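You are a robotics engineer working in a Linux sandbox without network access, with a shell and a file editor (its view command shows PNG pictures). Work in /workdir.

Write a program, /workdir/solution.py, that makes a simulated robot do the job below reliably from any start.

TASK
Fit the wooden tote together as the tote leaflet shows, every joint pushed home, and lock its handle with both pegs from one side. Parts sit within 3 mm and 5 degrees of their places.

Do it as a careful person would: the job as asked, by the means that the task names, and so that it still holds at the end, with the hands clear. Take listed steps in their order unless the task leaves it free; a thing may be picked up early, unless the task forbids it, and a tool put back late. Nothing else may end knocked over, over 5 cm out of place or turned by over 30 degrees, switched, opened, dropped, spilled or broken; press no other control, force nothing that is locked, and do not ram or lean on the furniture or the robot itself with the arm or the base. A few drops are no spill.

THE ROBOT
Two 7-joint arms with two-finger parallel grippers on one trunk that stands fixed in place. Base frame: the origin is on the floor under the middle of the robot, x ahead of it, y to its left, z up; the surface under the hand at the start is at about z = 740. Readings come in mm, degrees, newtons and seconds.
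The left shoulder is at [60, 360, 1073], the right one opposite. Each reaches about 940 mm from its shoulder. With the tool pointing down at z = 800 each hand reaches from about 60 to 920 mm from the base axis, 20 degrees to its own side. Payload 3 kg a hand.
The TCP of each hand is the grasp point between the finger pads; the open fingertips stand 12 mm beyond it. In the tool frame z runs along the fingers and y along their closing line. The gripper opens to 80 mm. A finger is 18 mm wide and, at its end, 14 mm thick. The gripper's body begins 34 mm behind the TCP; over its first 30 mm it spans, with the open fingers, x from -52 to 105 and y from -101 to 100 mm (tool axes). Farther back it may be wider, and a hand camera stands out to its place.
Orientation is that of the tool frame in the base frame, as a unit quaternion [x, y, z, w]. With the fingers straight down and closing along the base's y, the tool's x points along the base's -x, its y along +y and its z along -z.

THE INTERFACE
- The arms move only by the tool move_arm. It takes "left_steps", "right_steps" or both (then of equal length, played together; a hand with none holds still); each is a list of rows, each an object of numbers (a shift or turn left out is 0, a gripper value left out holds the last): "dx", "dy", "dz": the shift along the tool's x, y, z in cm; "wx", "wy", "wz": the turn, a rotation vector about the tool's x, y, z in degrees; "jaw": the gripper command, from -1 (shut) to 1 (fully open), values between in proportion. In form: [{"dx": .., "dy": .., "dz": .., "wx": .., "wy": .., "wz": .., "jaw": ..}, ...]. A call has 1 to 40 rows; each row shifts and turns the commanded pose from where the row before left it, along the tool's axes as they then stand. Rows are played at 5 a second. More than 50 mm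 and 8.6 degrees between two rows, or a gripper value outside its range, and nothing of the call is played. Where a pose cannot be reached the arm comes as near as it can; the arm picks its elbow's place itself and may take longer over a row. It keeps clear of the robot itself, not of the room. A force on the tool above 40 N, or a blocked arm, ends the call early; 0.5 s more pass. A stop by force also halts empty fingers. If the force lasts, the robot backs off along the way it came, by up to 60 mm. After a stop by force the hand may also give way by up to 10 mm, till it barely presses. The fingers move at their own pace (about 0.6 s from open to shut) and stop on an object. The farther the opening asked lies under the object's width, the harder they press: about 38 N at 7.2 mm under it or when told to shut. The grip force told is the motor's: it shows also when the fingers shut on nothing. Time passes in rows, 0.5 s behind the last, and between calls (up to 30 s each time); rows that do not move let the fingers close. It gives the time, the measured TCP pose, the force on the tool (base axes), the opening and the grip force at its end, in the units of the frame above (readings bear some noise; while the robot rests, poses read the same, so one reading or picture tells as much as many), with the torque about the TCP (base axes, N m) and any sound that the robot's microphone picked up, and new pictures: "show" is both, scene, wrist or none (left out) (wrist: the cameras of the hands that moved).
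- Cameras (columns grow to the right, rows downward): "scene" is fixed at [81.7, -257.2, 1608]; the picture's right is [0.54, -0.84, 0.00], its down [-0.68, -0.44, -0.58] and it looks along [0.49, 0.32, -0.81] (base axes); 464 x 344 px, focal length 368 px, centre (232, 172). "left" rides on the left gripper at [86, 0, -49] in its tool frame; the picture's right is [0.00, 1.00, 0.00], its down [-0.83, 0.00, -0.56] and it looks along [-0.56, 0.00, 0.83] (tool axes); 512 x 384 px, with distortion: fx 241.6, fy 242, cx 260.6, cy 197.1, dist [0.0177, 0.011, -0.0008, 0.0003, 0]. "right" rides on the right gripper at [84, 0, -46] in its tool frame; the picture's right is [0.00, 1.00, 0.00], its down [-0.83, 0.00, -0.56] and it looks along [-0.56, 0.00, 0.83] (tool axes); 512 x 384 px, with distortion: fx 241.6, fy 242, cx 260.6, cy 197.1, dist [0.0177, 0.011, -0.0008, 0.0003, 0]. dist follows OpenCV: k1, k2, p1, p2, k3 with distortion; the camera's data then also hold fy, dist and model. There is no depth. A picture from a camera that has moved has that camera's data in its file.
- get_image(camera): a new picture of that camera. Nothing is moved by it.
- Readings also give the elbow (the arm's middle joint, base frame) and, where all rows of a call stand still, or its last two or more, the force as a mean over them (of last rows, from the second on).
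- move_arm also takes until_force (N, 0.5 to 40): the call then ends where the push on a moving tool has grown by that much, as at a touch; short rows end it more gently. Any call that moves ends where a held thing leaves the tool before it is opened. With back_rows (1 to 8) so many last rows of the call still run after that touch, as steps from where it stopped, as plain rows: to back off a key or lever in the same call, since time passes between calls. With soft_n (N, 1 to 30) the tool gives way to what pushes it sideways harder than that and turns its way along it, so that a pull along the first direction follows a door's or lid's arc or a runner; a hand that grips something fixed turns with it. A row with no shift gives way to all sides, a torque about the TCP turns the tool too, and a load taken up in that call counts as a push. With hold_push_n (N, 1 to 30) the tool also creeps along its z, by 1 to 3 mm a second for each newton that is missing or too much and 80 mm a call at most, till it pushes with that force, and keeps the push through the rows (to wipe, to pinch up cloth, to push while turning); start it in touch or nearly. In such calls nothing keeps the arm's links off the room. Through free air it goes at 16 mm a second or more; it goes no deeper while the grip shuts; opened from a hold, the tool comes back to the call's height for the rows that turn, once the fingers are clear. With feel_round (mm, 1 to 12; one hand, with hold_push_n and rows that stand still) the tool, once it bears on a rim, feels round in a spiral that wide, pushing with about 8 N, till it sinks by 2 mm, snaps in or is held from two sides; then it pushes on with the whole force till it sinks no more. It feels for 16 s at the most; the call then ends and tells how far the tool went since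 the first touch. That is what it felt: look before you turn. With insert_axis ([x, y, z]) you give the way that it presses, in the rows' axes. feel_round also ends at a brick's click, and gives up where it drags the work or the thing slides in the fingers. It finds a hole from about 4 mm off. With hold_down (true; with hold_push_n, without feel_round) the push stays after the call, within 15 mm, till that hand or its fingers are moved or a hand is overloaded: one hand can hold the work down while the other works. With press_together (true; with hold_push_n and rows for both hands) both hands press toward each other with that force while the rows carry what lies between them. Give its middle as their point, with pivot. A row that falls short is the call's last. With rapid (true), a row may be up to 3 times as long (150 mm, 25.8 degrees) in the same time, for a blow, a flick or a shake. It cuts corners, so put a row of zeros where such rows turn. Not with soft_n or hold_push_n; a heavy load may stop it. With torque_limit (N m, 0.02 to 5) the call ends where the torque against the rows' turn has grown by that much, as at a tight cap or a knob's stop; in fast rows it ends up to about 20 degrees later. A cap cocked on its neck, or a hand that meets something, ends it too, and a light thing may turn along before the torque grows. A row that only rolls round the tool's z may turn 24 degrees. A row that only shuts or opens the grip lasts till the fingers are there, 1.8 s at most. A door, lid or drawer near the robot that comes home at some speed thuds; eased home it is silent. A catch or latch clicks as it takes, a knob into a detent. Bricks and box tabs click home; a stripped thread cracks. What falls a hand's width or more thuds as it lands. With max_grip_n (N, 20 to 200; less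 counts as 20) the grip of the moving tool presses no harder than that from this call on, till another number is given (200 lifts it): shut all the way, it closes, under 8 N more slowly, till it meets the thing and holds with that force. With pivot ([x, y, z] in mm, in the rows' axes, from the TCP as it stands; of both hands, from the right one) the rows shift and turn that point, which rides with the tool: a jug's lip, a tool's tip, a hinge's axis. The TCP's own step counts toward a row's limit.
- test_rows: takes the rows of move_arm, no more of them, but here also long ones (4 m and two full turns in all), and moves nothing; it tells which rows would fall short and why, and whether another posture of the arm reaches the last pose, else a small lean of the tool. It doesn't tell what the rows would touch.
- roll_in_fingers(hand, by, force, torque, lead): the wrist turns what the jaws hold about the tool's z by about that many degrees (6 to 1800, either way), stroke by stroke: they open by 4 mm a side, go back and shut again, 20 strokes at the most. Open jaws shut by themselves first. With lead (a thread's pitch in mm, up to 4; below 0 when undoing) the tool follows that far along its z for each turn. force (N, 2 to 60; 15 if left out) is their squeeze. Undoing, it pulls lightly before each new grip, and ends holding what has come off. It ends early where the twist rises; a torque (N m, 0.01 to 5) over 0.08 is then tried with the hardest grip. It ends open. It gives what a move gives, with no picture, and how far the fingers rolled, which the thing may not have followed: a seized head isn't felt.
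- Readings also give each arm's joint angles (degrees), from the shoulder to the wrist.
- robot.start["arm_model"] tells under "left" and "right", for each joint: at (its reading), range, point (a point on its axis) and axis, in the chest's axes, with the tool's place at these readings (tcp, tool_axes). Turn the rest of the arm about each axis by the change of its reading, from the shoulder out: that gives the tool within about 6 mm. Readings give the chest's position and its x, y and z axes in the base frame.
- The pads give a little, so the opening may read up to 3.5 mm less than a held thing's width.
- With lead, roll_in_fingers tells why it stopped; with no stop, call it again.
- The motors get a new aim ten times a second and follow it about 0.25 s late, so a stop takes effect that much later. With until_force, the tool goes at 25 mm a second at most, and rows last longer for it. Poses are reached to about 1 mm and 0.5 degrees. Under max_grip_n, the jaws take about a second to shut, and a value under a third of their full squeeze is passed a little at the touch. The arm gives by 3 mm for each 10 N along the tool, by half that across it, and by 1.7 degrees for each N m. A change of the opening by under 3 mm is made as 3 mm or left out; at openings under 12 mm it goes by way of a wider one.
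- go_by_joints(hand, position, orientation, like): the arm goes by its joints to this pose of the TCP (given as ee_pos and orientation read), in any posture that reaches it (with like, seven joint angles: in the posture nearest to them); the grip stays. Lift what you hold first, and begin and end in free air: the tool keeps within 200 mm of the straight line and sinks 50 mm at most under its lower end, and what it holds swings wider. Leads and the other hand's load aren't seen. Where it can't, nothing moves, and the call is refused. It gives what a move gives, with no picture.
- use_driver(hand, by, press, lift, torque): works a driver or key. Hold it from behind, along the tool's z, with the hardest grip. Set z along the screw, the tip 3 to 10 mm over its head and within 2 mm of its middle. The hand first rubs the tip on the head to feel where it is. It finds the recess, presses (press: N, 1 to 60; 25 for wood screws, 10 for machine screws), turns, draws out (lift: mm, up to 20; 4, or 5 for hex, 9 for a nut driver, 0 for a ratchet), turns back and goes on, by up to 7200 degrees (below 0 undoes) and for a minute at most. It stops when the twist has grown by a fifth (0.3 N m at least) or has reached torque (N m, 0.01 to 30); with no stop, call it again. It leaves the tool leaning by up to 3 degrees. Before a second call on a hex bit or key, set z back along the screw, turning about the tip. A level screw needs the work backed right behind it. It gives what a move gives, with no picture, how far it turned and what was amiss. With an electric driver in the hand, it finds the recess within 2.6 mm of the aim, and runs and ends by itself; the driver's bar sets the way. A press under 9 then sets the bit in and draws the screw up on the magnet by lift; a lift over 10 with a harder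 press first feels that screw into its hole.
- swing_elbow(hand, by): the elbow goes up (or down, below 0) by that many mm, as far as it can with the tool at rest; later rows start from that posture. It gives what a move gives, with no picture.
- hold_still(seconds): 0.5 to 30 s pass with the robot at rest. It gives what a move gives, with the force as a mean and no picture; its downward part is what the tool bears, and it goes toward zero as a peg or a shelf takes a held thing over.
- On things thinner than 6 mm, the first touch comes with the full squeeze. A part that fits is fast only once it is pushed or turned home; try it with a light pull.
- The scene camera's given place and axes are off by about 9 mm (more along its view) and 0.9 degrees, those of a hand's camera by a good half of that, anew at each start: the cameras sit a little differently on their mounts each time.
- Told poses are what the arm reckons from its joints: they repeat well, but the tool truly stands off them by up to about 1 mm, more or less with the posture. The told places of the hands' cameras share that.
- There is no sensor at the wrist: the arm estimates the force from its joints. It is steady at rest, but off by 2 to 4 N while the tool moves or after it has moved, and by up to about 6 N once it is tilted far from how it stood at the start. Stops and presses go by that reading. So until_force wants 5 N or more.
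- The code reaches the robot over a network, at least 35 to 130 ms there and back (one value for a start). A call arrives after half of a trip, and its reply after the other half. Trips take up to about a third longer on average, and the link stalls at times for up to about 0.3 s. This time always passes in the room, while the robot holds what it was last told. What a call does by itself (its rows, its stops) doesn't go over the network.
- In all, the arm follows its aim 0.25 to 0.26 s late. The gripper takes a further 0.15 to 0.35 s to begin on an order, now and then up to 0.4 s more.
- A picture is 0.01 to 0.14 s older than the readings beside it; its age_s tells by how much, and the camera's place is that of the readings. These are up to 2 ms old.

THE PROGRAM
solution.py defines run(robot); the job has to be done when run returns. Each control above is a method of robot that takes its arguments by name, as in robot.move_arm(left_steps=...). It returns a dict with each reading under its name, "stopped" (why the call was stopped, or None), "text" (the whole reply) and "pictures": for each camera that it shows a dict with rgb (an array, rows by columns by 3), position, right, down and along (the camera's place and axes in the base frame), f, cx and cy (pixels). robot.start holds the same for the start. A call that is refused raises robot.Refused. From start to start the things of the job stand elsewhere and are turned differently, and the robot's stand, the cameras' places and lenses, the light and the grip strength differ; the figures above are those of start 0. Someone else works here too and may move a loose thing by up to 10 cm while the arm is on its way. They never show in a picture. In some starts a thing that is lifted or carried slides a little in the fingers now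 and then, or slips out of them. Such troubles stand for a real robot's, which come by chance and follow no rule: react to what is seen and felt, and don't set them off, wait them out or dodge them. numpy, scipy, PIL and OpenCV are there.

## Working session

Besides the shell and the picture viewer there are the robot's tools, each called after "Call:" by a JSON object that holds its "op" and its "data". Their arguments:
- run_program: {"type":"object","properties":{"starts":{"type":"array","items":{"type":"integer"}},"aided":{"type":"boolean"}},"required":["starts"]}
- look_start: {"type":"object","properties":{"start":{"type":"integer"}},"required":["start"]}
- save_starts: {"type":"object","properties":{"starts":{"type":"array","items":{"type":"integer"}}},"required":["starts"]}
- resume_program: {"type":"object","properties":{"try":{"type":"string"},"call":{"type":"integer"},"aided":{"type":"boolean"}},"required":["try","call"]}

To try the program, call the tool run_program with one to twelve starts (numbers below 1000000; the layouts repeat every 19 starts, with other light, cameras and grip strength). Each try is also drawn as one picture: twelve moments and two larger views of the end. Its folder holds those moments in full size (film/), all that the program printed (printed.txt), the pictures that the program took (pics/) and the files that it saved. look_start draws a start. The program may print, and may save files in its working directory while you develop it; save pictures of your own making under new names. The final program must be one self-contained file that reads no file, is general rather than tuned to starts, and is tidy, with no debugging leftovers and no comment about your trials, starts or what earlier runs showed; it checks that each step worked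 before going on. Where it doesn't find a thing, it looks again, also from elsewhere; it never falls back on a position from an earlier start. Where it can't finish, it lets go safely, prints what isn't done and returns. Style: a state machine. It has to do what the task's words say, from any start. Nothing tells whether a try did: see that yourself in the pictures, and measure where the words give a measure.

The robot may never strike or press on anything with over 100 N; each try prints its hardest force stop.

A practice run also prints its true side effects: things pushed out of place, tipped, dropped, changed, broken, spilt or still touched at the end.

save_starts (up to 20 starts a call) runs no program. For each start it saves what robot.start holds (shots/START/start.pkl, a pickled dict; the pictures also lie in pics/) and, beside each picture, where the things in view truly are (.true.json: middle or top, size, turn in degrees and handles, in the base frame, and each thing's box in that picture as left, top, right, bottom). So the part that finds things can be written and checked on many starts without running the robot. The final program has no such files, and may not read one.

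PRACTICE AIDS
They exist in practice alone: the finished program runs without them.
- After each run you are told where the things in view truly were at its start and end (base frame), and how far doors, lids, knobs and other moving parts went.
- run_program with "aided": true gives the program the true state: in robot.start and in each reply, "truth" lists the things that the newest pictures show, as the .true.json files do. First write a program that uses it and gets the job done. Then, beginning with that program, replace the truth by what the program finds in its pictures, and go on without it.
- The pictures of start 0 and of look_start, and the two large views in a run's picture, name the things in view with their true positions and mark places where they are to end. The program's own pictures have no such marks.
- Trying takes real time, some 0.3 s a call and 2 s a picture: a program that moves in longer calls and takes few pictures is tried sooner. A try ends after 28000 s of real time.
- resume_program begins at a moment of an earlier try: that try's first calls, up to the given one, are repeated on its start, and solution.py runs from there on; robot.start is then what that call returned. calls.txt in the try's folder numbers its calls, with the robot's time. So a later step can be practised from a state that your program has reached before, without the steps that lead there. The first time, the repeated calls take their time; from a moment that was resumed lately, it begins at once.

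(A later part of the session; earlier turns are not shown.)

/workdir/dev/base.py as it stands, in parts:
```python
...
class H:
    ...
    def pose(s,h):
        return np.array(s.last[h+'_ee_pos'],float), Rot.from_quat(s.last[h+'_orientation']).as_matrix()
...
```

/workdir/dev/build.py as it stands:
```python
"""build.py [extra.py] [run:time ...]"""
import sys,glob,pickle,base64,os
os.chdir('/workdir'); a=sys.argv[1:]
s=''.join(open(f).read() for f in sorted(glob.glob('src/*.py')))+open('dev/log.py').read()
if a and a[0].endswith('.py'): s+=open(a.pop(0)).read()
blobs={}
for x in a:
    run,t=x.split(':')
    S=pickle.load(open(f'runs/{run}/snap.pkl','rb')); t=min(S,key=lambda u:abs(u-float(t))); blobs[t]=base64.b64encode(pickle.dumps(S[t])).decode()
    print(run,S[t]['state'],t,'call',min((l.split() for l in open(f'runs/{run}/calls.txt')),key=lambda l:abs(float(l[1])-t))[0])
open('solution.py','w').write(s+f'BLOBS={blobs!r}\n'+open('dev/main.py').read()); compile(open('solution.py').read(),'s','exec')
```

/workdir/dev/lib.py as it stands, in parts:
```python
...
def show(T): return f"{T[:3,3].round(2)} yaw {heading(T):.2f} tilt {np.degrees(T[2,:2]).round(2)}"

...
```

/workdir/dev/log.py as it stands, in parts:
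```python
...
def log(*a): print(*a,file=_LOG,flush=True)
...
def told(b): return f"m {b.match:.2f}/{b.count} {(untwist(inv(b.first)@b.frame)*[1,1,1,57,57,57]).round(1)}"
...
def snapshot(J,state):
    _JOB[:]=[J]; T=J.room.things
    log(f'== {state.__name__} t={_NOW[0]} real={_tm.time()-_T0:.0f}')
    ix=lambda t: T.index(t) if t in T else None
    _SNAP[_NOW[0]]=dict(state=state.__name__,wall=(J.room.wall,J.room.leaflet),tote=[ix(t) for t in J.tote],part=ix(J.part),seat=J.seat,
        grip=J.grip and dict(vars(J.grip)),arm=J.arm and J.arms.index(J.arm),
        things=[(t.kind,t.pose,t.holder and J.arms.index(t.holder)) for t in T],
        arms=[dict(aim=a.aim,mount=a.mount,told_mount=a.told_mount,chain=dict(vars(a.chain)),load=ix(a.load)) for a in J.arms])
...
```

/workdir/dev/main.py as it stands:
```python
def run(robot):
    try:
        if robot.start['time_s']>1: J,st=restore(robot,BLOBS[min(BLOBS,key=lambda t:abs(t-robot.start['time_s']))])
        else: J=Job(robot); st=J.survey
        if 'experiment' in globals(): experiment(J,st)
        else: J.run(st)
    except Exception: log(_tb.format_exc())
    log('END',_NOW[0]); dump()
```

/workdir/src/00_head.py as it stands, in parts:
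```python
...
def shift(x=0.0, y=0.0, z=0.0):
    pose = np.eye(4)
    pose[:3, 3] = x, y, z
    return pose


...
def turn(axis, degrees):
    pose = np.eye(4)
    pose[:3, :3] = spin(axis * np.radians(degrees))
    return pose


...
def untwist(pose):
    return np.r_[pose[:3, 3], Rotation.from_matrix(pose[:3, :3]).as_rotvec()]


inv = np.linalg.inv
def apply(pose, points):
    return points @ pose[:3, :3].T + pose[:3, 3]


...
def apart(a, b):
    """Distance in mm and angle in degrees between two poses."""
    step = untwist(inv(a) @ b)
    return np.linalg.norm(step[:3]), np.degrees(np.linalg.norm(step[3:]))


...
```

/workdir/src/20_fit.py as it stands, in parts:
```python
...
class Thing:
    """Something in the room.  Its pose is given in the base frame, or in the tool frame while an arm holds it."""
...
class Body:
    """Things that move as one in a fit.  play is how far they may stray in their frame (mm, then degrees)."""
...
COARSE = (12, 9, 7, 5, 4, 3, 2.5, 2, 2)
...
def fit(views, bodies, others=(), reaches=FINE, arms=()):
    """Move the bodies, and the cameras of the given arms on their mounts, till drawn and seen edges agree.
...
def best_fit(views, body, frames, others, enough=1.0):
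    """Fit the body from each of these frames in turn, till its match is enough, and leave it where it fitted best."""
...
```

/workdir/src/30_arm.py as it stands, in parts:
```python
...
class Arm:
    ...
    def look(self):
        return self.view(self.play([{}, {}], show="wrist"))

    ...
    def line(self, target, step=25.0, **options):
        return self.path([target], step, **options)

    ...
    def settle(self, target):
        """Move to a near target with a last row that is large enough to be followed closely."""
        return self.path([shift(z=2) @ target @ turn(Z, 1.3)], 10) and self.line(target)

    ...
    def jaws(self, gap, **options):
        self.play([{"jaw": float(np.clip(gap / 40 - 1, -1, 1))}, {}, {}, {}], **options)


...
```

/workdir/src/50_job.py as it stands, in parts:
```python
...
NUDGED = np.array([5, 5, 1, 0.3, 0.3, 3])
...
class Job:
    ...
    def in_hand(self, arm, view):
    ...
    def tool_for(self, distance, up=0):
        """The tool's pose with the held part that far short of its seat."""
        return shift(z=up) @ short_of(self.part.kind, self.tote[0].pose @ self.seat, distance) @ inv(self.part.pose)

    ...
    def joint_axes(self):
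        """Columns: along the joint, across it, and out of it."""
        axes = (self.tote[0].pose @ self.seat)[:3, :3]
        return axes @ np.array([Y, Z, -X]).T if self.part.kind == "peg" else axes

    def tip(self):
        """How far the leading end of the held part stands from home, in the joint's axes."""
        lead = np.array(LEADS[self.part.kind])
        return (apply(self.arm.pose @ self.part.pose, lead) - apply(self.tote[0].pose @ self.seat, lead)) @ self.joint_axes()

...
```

View /workdir/tmp/m.png

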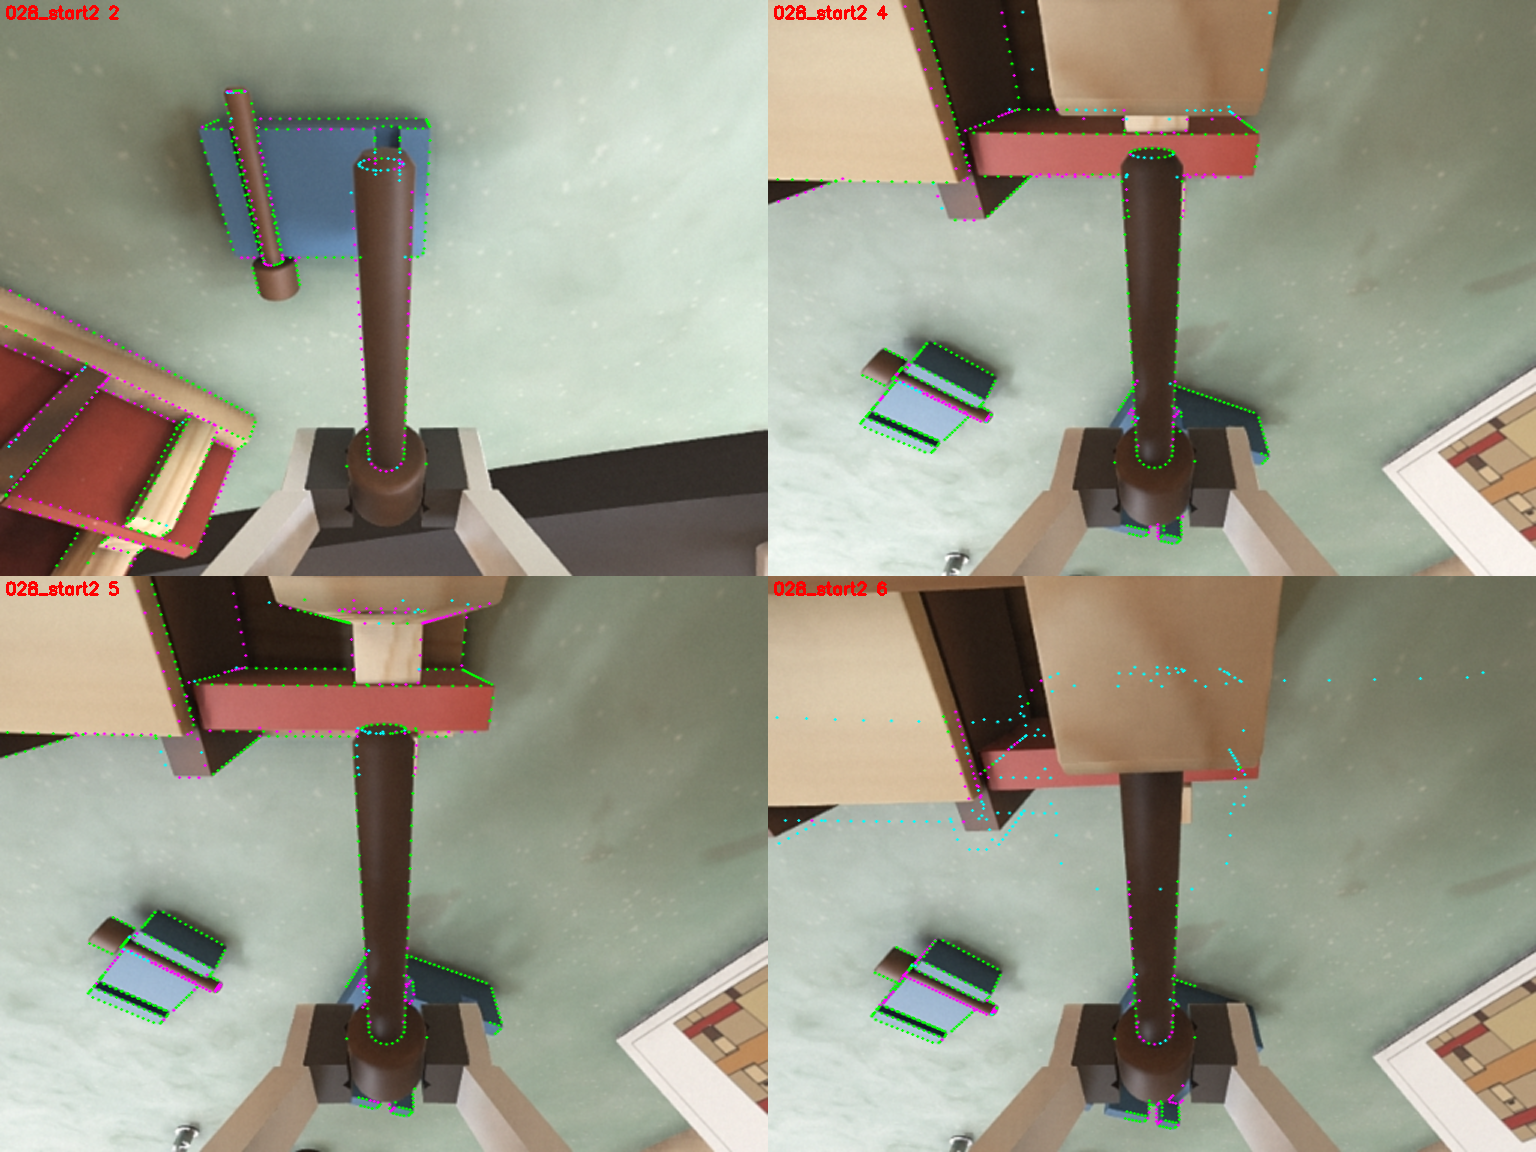

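View /workdir/runs/028_start2/film.png

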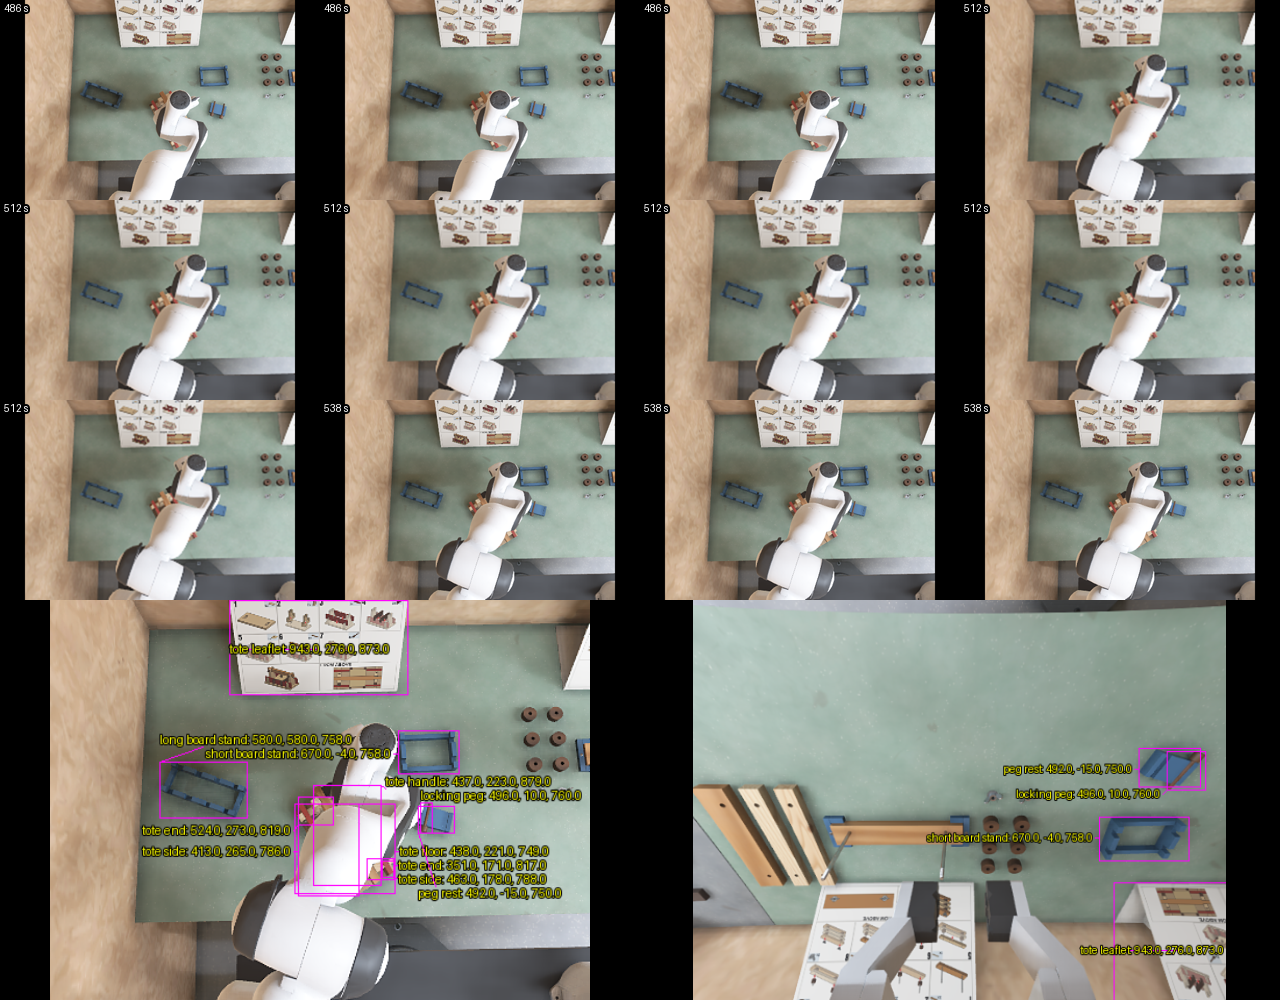

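```bash
cd /workdir; cat > dev/e12.py <<'EOF'
def gauge(J, end, label):
    arm=J.arm; view=arm.look(); J.in_hand(arm, view)
    seat=J.tote[0].pose@J.seat
    up=Thing('end', end.pose); body=Body([up], np.array([4,1.0,0.3,0.3,1,2]), seat)
    best_fit([view], body, [seat@shift(d) for d in (0,2,4,6,9,12)], [t for t in J.room.things if t is not end and (t.holder or t not in J.tote)])
    peg=inv(body.frame)@arm.pose@J.part.pose
    log('  G',label,view.id,told(body),'tip',apply(peg,np.array([63.,0,0])).round(2),'ang',np.degrees(untwist(peg)[3:]).round(1),'told',J.tip().round(2),(arm.force@J.joint_axes()).round(1))
def retrack(J):
    view=J.arm.look(); tote=Body(J.tote,NUDGED); fit([view],[tote],J.room.things,COARSE); log('  tote',view.id,told(tote))
def experiment(J,st):
    while st!=J.start_peg:
        snapshot(J,st); st=st()
    snapshot(J,st)
    arm=J.arm
    end=min((t for t in J.tote if t.kind=='end'),key=lambda e:apart(e.pose,J.tote[0].pose@J.seat)[0])
    def to(x,z,d): arm.line(shift(*J.joint_axes()@((x,z,d)-J.tip()))@arm.aim,3,rest=2)
    for x,z in ((0,3),(0,1.2),(1.2,0),(0,-1.2),(0,0)):
        to(x,z,70); to(x,z,67); gauge(J,end,f'{x} {z} before')
        to(x,z,61); gauge(J,end,'61')
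        to(x,z,58.5); gauge(J,end,'58.5')
        to(x,z,56); gauge(J,end,'56')
        to(x,z,70); retrack(J)
EOF
python dev/build.py dev/e12.py 025_start2:486.7
```

```text
025_start2 fetch 486.7 call 326
```

Call:
{"op": "resume_program", "data": {"try": "runs/025_start2", "call": 326}}

```text
start 2: the program ran to its end; ended at 591 s after 76 calls; force stops 0; side effects: tote peg2 is still touched; picture: runs/029_start2/film.png
truly, at the start (base frame, mm): tote floor middle [440.0, 216.0, 749.0], turned 27.0 degrees; tote end middle [607.0, 651.0, 819.0], turned -21.0 degrees; tote side middle [644.0, -5.0, 788.0], turned -88.0 degrees; tote divider middle [570.0, 554.0, 788.0], turned -21.0 degrees; locking peg middle [496.0, 10.0, 760.0], turned 74.0 degrees; tote end middle [589.0, 603.0, 819.0], turned -21.0 degrees; tote side middle [696.0, -4.0, 788.0], turned -88.0 degrees; tote divider middle [552.0, 508.0, 788.0], turned -21.0 degrees; locking peg middle [482.0, -37.0, 760.0], turned 74.0 degrees; tote lid middle [736.0, 364.0, 756.0], turned -28.0 degrees; tote handle middle [761.0, 24.0, 755.0], turned -93.0 degrees; wing nut middle [559.0, -280.0, 752.0], turned 110.0 degrees; round spacer middle [632.0, -285.0, 750.0], turned 90.0 degrees; round spacer middle [702.0, -285.0, 750.0], turned 90.0 degrees; peg rest middle [492.0, -15.0, 750.0], turned -106.0 degrees; wing nut middle [559.0, -355.0, 752.0], turned 110.0 degrees
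truly, at the end (base frame, mm): tote floor middle [438.0, 223.0, 749.0], turned 31.0 degrees; tote end middle [352.0, 172.0, 817.0], turned 121.0 degrees; tote side middle [463.0, 180.0, 786.0], turned 31.0 degrees; tote divider middle [405.0, 204.0, 786.0], turned -59.0 degrees; locking peg middle [497.0, 11.0, 760.0], turned 73.0 degrees; tote end middle [523.0, 273.0, 817.0], turned 121.0 degrees; tote side middle [412.0, 266.0, 786.0], turned -149.0 degrees; tote divider middle [470.0, 243.0, 786.0], turned -59.0 degrees; locking peg middle [561.0, 202.0, 881.0], turned -152.0 degrees; tote lid middle [437.0, 223.0, 824.0], turned 30.0 degrees; tote handle middle [438.0, 223.0, 878.0], turned 31.0 degrees; short board stand middle [670.0, -4.0, 758.0], turned 2.0 degrees; peg rest middle [492.0, -14.0, 750.0], turned -107.0 degrees; tote leaflet middle [943.0, 276.0, 873.0], turned -90.0 degrees; long board stand middle [580.0, 580.0, 758.0], turned -111.0 degrees
```

```bash
cd /workdir; grep -v "in hand" runs/029_start2/log.txt | tail -32; grep "in hand" runs/029_start2/log.txt | cut -c1-70 | tail -22
```

```text
  tote m 0.86/272 [ 0.  -0.3  1.1 -0.1 -0.   0.1] 
  tote m 0.81/434 [-0.1 -0.   0.5  0.  -0.1  0. ] 
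  askew [ 0.02  0.08 -0.31  0.09 -0.16  0.34]
  tote m 0.81/598 [-0.1  0.   0.1  0.   0.  -0. ] 
  askew [ 0.    0.05  0.21  0.08 -0.07  0.03]
== start_peg t=518.7 real=30
  G 0 3 before 6 m 0.83/12 [ 0.1 -0.1  0.   0.   1.3  0. ] tip [-4.73  0.6   2.33] ang [-0.1 -1.4  0. ] told [ 0.49  2.43 67.58] [-0.2  1.6 -0.9]
  G 61 7 m 0.83/12 [ 2.3 -1.1 -0.2  0.   0.3 -0.4] tip [-0.12  0.7   3.37] ang [-0.1  0.3  0.5] told [-0.46  3.18 60.83] [0.4 2.5 3.4]
  G 58.5 8 m 1.00/12 [ 4.  -0.4 -0.2  0.   0.4  0.5] tip [-0.07  1.02  2.94] ang [-0.1  0.1 -0.4] told [ 0.64  2.75 59.1 ] [0.2 3.3 4.1]
  G 56 9 m 1.00/12 [ 7.4 -1.  -0.1  0.   0.3  1. ] tip [0.02 1.2  3.02] ang [-0.1  0.5 -0.9] told [ 0.19  2.94 55.61] [0.3 3.  3.6]
  tote 10 m 0.59/194 [-0.7 -2.7 -0.5 -0.8  0.3  0.8]
  G 0 1.2 before 11 m 0.68/14 [ 1.7 -1.   0.   0.   0.1 -0.2] tip [-5.8   0.78  1.64] ang [ 0.2  1.2 -0.5] told [-0.17  1.73 67.04] [0.8 2.5 0.1]
  G 61 12 m 0.67/12 [ 2.1 -0.6  0.   0.  -0.   0.4] tip [-0.77  1.42  0.46] ang [ 0.2  1.2 -1. ] told [ 0.84  0.56 61.7 ] [0.5 2.6 1.3]
  G 58.5 13 m 0.83/12 [ 3.5 -1.1 -0.3  0.   0.5  0.3] tip [0.7  1.2  2.16] ang [ 0.2  0.7 -0.9] told [ 0.17  1.92 58.8 ] [0.9 2.3 2.9]
  G 56 14 m 0.51/12 [ 7.2  0.3  0.   0.  -0.   1. ] tip [-0.08 -0.97  1.06] ang [ 0.2  1.5 -1.6] told [-0.63  1.15 55.82] [0.2 2.1 3.3]
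  tote 15 m 0.68/186 [-0.3 -1.8 -0.1 -0.3  0.3  1. ]
  G 1.2 0 before 16 m 0.67/15 [ 1.2 -1.1  0.   0.   0.4  0.1] tip [-5.64  2.29  0.24] ang [ 0.6  1.  -1.8] told [ 1.29  0.38 67.47] [-0.4  2.6  0.1]
  G 61 17 m 0.55/11 [ 3.1 -0.9  0.   0.   0.   0.4] tip [-0.46  2.28 -0.19] ang [ 0.6  1.5 -2. ] told [ 1.49 -0.08 60.4 ] [-0.7  2.5  2.3]
  G 58.5 18 m 0.67/12 [ 3.9 -1.4 -0.   0.   0.1  0.1] tip [-0.24  2.49  0.35] ang [ 0.5  1.3 -1.8] told [ 1.14  0.41 59.39] [-0.4  2.7  4.3]
  G 56 19 m 0.55/11 [ 7.9  0.8  0.  -0.  -0.1  0.7] tip [-0.82  0.27 -0.97] ang [ 0.6  1.9 -2.4] told [ 1.18 -0.84 55.88] [-1.8  3.   3. ]
  tote 20 m 0.69/190 [-0.6 -1.9 -0.4  0.1  0.1  0.9]
  G 0 -1.2 before 21 m 0.66/14 [ 2.9 -0.4 -0.   0.   1.8 -0. ] tip [-6.65 -0.05 -0.85] ang [ 0.8 -0.7 -2.5] told [-0.28 -0.59 66.77] [0.9 1.9 0.4]
  G 61 22 m 0.64/11 [ 2.6 -0.3 -0.   0.  -0.   0.2] tip [-0.78  0.22 -1.18] ang [ 0.7  1.3 -2.8] told [ 0.07 -1.12 61.17] [0.3 1.7 2.1]
  G 58.5 23 m 0.75/12 [ 3.2 -0.7 -0.2  0.   0.5 -0.2] tip [ 1.92  0.2  -2.46] ang [ 0.7  1.2 -2.3] told [-0.37 -2.59 57.94] [0.3 1.  0.5]
  G 56 24 m 0.69/13 [ 3.7 -0.5 -0.3  0.   0.7 -0.4] tip [ 2.45  0.51 -1.55] ang [ 0.8  1.6 -2.2] told [ 0.15 -1.79 56.82] [-0.2  0.4  1.1]
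  tote 25 m 0.71/172 [ 0.4 -0.2 -0.1 -0.  -0.   0.1]
  G 0 0 before 26 m 0.71/14 [ 1.2  0.5  0.  -0.   1.1  0.3] tip [-6.09 -0.34 -1.39] ang [ 0.8  1.2 -3. ] told [ 0.23 -1.14 67.86] [ 1.   1.4 -1. ]
  G 61 27 m 0.56/12 [ 2.2  0.4  0.  -0.  -0.   0.1] tip [ 0.19 -1.1   0.54] ang [ 0.8  3.  -2.8] told [-0.56  0.7  60.64] [1.4 1.5 1.4]
  G 58.5 28 m 0.62/12 [ 3.2 -1.4 -0.   0.   0.1  0.2] tip [ 0.37  1.41 -0.12] ang [ 0.7  3.1 -3. ] told [ 0.16  0.01 59.41] [-0.5  2.5  3.2]
  G 56 29 m 0.59/14 [ 5.5 -0.4 -0.1  0.   0.3  0.3] tip [ 2.75  0.14 -2.37] ang [ 0.8  4.  -3.1] told [-0.14 -2.27 54.79] [-1.2  0.8  2.2]
  tote 30 m 0.62/197 [-0.2 -1.  -0.1 -0.2  0.2  0.5]
END 590.5
  in hand 4 m 0.89/83 [ 0.   0.  -0.   0.   0.  -0.1] 17.0
  in hand 5 m 0.92/83 [-0.   0.  -0.1  0.  -0.1 -0. ] 17.0
  in hand 6 m 0.94/83 [-0.  -0.   0.1 -0.   0.  -0. ] 17.0
  in hand 7 m 0.92/61 [ 0.6 -0.  -0.6  0.  -0.8 -0. ] 17.0
  in hand 8 m 0.93/59 [-0.1  0.   0.1  0.   0.  -0. ] 17.0
  in hand 9 m 0.95/55 [ 0.1  0.  -0.2  0.  -0.2 -0. ] 17.0
  in hand 11 m 0.79/81 [ 0.1 -0.   0.  -0.   0.3  0. ] 17.0
  in hand 12 m 0.95/61 [-0.3  0.   0.2  0.   0.1 -0. ] 17.0
  in hand 13 m 0.95/59 [ 0.2 -0.  -0.1 -0.  -0.1  0. ] 17.0
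  in hand 14 m 0.87/55 [ 0.2 -0.  -0.2  0.  -0.2 -0. ] 17.0
  in hand 16 m 0.75/82 [ 0.1 -0.   0.1 -0.   0.4  0. ] 17.0
  in hand 17 m 0.93/59 [-0.1  0.   0.   0.  -0.1 -0. ] 17.0
  in hand 18 m 0.91/58 [-0.2 -0.   0.1 -0.   0.1  0. ] 17.0
  in hand 19 m 0.93/53 [ 0.2  0.  -0.2  0.  -0.4 -0. ] 17.0
  in hand 21 m 0.76/82 [ 0.1  0.   0.1 -0.   0.6  0. ] 17.0
  in hand 22 m 0.91/59 [-0.1 -0.  -0.  -0.  -0.2  0. ] 17.0
  in hand 23 m 0.92/55 [ 0.1  0.  -0.1  0.  -0.2 -0. ] 17.0
  in hand 24 m 0.92/54 [-0.2 -0.   0.1 -0.  -0.6  0.1] 17.0
  in hand 26 m 0.91/81 [-0.6 -0.   0.4 -0.  -0.2  0.1] 17.0
  in hand 27 m 0.93/59 [ 0.6  0.  -0.5  0.  -0.7 -0. ] 17.0
  in hand 28 m 0.96/59 [ 0.2  0.  -0.2  0.  -0.2 -0. ] 17.0
  in hand 29 m 0.90/52 [ 0.1 -0.  -0.1 -0.  -0.9  0. ] 17.0
```

```bash
cd /workdir; cat > dev/e12.py <<'EOF'
def gauge(J, end, label):
    arm=J.arm; view=arm.look(); J.in_hand(arm, view)
    seat=J.tote[0].pose@J.seat
    up=Thing('end', end.pose); body=Body([up], np.array([4,1.0,0.3,0.3,1,2]), seat)
    best_fit([view], body, [seat@shift(d) for d in (0,2,4,6,9,12)], [t for t in J.room.things if t is not end and (t.holder or t not in J.tote)])
    peg=inv(body.frame)@arm.pose@J.part.pose
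    log('  G',label,view.id,told(body),'tip',apply(peg,np.array([63.,0,0])).round(2),'ang',np.degrees(untwist(peg)[3:]).round(1),'told',J.tip().round(2),(arm.force@J.joint_axes()).round(1))
def retrack(J):
    view=J.arm.look(); tote=Body(J.tote,NUDGED); fit([view],[tote],J.room.things,COARSE); log('  tote',view.id,told(tote))
def experiment(J,st):
    while st!=J.start_peg:
        snapshot(J,st); st=st()
    snapshot(J,st)
    arm=J.arm; log('tote',show(J.tote[0].pose),'mount',untwist(inv(arm.told_mount)@arm.mount),arm.mount[:3,3])
    end=min((t for t in J.tote if t.kind=='end'),key=lambda e:apart(e.pose,J.tote[0].pose@J.seat)[0])
    arm.settle(J.tool_for(70)); 
    peg=shift(z=-2.5)@J.tool_for(70)@J.part.pose@shift(63)@turn(Y,-1.2)@shift(-63)
    base=peg@inv(J.part.pose)
    for d in (67,61,57,52,45,39,33,26,20,12,5,0,-2):
        arm.line(shift(*J.joint_axes()[:,2]*(d-70))@base,3,rest=2); gauge(J,end,d)
    arm.jaws(28); arm.line(shift(z=40)@arm.aim); arm.look()
EOF
python dev/build.py dev/e12.py 025_start2:486.7
```

```text
025_start2 fetch 486.7 call 326
```

Call:
{"op": "resume_program", "data": {"try": "runs/025_start2", "call": 326}}

```text
start 2: the program ran to its end; ended at 559 s after 52 calls; force stops 0; side effects: none; picture: runs/030_start2/film.png
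truly, at the start (base frame, mm): tote floor middle [440.0, 216.0, 749.0], turned 27.0 degrees; tote end middle [607.0, 651.0, 819.0], turned -21.0 degrees; tote side middle [644.0, -5.0, 788.0], turned -88.0 degrees; tote divider middle [570.0, 554.0, 788.0], turned -21.0 degrees; locking peg middle [496.0, 10.0, 760.0], turned 74.0 degrees; tote end middle [589.0, 603.0, 819.0], turned -21.0 degrees; tote side middle [696.0, -4.0, 788.0], turned -88.0 degrees; tote divider middle [552.0, 508.0, 788.0], turned -21.0 degrees; locking peg middle [482.0, -37.0, 760.0], turned 74.0 degrees; tote lid middle [736.0, 364.0, 756.0], turned -28.0 degrees; tote handle middle [761.0, 24.0, 755.0], turned -93.0 degrees; wing nut middle [559.0, -280.0, 752.0], turned 110.0 degrees; round spacer middle [632.0, -285.0, 750.0], turned 90.0 degrees; round spacer middle [702.0, -285.0, 750.0], turned 90.0 degrees; peg rest middle [492.0, -15.0, 750.0], turned -106.0 degrees; wing nut middle [559.0, -355.0, 752.0], turned 110.0 degrees
truly, at the end (base frame, mm): tote floor middle [426.0, 248.0, 749.0], turned 43.0 degrees; tote end middle [353.0, 180.0, 817.0], turned 133.0 degrees; tote side middle [460.0, 212.0, 786.0], turned 43.0 degrees; tote divider middle [398.0, 222.0, 786.0], turned -47.0 degrees; locking peg middle [497.0, 11.0, 760.0], turned 73.0 degrees; tote end middle [499.0, 317.0, 817.0], turned 133.0 degrees; tote side middle [392.0, 285.0, 786.0], turned -137.0 degrees; tote divider middle [454.0, 275.0, 786.0], turned -46.0 degrees; locking peg middle [563.0, 160.0, 747.0], turned -166.0 degrees; tote lid middle [426.0, 248.0, 825.0], turned 43.0 degrees; tote handle middle [426.0, 248.0, 878.0], turned 43.0 degrees; peg rest middle [492.0, -14.0, 750.0],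 turned -107.0 degrees; short board stand middle [670.0, -4.0, 758.0], turned 2.0 degrees; long board stand middle [580.0, 580.0, 758.0], turned -111.0 degrees; tote leaflet middle [943.0, 276.0, 873.0], turned -90.0 degrees
```

```bash
cd /workdir; grep -v "in hand" runs/030_start2/log.txt | tail -22; grep "in hand" runs/030_start2/log.txt | cut -c1-70 | tail -16
```

```text
  tote m 0.87/277 [ 0.  -0.   1.  -0.1 -0.   0.1] 
  tote m 0.83/441 [-0.2 -0.  -0.  -0.   0.1  0. ] 
  askew [ 0.45  0.13 -0.22 -0.22  0.38  0.31]
  tote m 0.83/611 [-0.1  0.1 -0.4  0.   0.3  0.1] 
  askew [ 0.43 -0.15  0.18 -0.21  0.04 -0.05]
== start_peg t=518.7 real=34
tote [439.79 216.44 758.69] yaw -152.46 tilt [-0.6  -0.17] mount [ 2.11 -4.08 -0.31 -0.   -0.    0.  ] [ 88.25   1.21 -47.16]
  G 67 6 m 0.82/11 [ 0.7 -0.9  0.   0.   0.1 -0.1] tip [-5.44  2.04 -2.77] ang [-0.1 -1.3  0.7] told [ 1.1  -2.79 67.79] [-0.4  2.3 -0.1]
  G 61 7 m 0.66/12 [ 0.9 -0.8  0.   0.  -0.  -0.1] tip [ 0.19  2.48 -3.1 ] ang [-0.1 -0.7  0.7] told [ 1.66 -3.12 61.92] [-0.5  1.1  2.4]
  G 57 8 m 0.92/12 [ 4.2 -1.5 -0.3  0.1  0.6  0.4] tip [ 1.06  3.06 -2.33] ang [-0.2 -1.1  0.4] told [ 1.51 -2.68 57.83] [0.5 2.1 3. ]
  G 52 9 m 0.56/11 [10.2  0.7  0.  -0.  -0.   1.6] tip [ 0.89  0.55 -3.93] ang [-0.1  0.1 -0.8] told [ 1.22 -3.91 51.94] [0.6 2.1 3.6]
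  G 45 10 m 0.11/56 [-1.1  1.   0.   0.  -0.2  2.2] tip [18.39  0.09 -4.28] ang [-0.1  1.3 -1.5] told [ 1.72 -4.13 45.7 ] [1.4 1.1 3.1]
  G 39 11 m 0.19/51 [1.6 0.2 0.  0.  0.1 1.3] tip [21.64  0.78 -4.67] ang [-0.1  1.3 -0.6] told [ 1.41 -4.63 39.83] [0.3 2.4 3.3]
  G 33 12 m 0.14/49 [ 8.6  0.1 -0.1 -0.   0.4  0.3] tip [21.34  1.61 -4.12] ang [-0.1  0.5  0.3] told [ 1.84 -4.33 33.11] [0.7 1.8 2. ]
  G 26 13 m 0.13/53 [12.6  0.  -0.  -0.   0.1 -0.7] tip [23.41  2.48 -3.28] ang [-0.1  0.3  1.4] told [ 2.16 -3.33 26.99] [1.  1.3 3.9]
  G 20 14 m 0.12/52 [ 1.2  0.1  0.  -0.  -0.5  1.1] tip [41.12  1.28 -3.48] ang [-0.1  0.9 -0.4] told [ 2.17 -3.04 20.69] [1.4 2.3 3.9]
  G 12 15 m 0.26/34 [12.   0.   0.1 -0.  -0.2  0.8] tip [32.89  1.34 14.79] ang [ -0.  -18.9  -0.3] told [ 1.84 13.96 18.  ] [-0.2  0.7  2.6]
  G 5 16 m 0.13/99 [ 4.8 -0.9  0.   0.  -0.1  1.7] tip [35.09  2.04 37.72] ang [ -0.3 -39.5  -1.1] told [ 2.15 35.92 22.56] [-0.7  2.3  3.2]
  G 0 17 m 0.22/95 [ 1.3 -1.1 -0.   0.2  0.   1.9] tip [40.24  2.5  26.17] ang [ -0.6 -44.8  -1.1] told [ 2.63 24.04 20.65] [-0.6  2.4  4.6]
  G -2 18 m 0.19/93 [ 1.7 -0.8  0.1  0.  -0.6  0.8] tip [41.89  2.99 25.61] ang [  0. -44.  -0.] told [ 2.73 24.   18.88] [-0.4  2.1  4. ]
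    SOUND heard: thud
END 559.0
  in hand 3 m 0.94/82 [ 0.  -0.  -0.   0.   0.  -0.1] 17.0
  in hand 4 m 0.89/82 [ 0.   0.1 -0.1  0.  -0.1 -0.1] 17.0
  in hand 5 m 0.89/82 [-0.   0.  -0.   0.  -0.1 -0. ] 17.0
  in hand 6 m 0.93/82 [-0.  0.  0.  0.  0. -0.] 17.0
  in hand 7 m 0.93/61 [ 0.4 -0.  -0.4  0.  -0.5 -0. ] 17.0
  in hand 8 m 0.91/55 [ 0.3  0.  -0.3  0.  -0.2 -0.1] 17.0
  in hand 9 m 0.94/47 [ 0.2  0.  -0.2  0.  -0.6 -0. ] 17.0
  in hand 10 m 0.91/40 [-0.  -0.  -0.3 -0.  -0.9 -0. ] 17.0
  in hand 11 m 0.86/33 [-0.5 -0.  -0.   0.  -0.4 -0. ] 17.0
  in hand 12 m 0.81/25 [ 0.7 -0.  -0.3 -0.   0.6  0.1] 17.0
  in hand 13 m 0.85/17 [-0.  -0.   0.2  0.   0.5 -0. ] 17.0
  in hand 14 m 0.71/5 [-0.1 -0.1 -0.1 -0.   0.1 -0. ] 17.0
  in hand 15 m 0.37/17 [-1.4  0.1  7.   0.  19.3  0.2] 17.0
  in hand 16 m 0.41/18 [-0.1 -0.2  0.6  0.  20.3 -0. ] 17.0
  in hand 17 m 0.55/20 [-0.5 -0.3 17.2 -0.1  5.1 -0.1] 17.0
  in hand 18 m 0.55/20 [-0.1  0.  -0.1 -0.  -0.2 -0. ] 17.0
```

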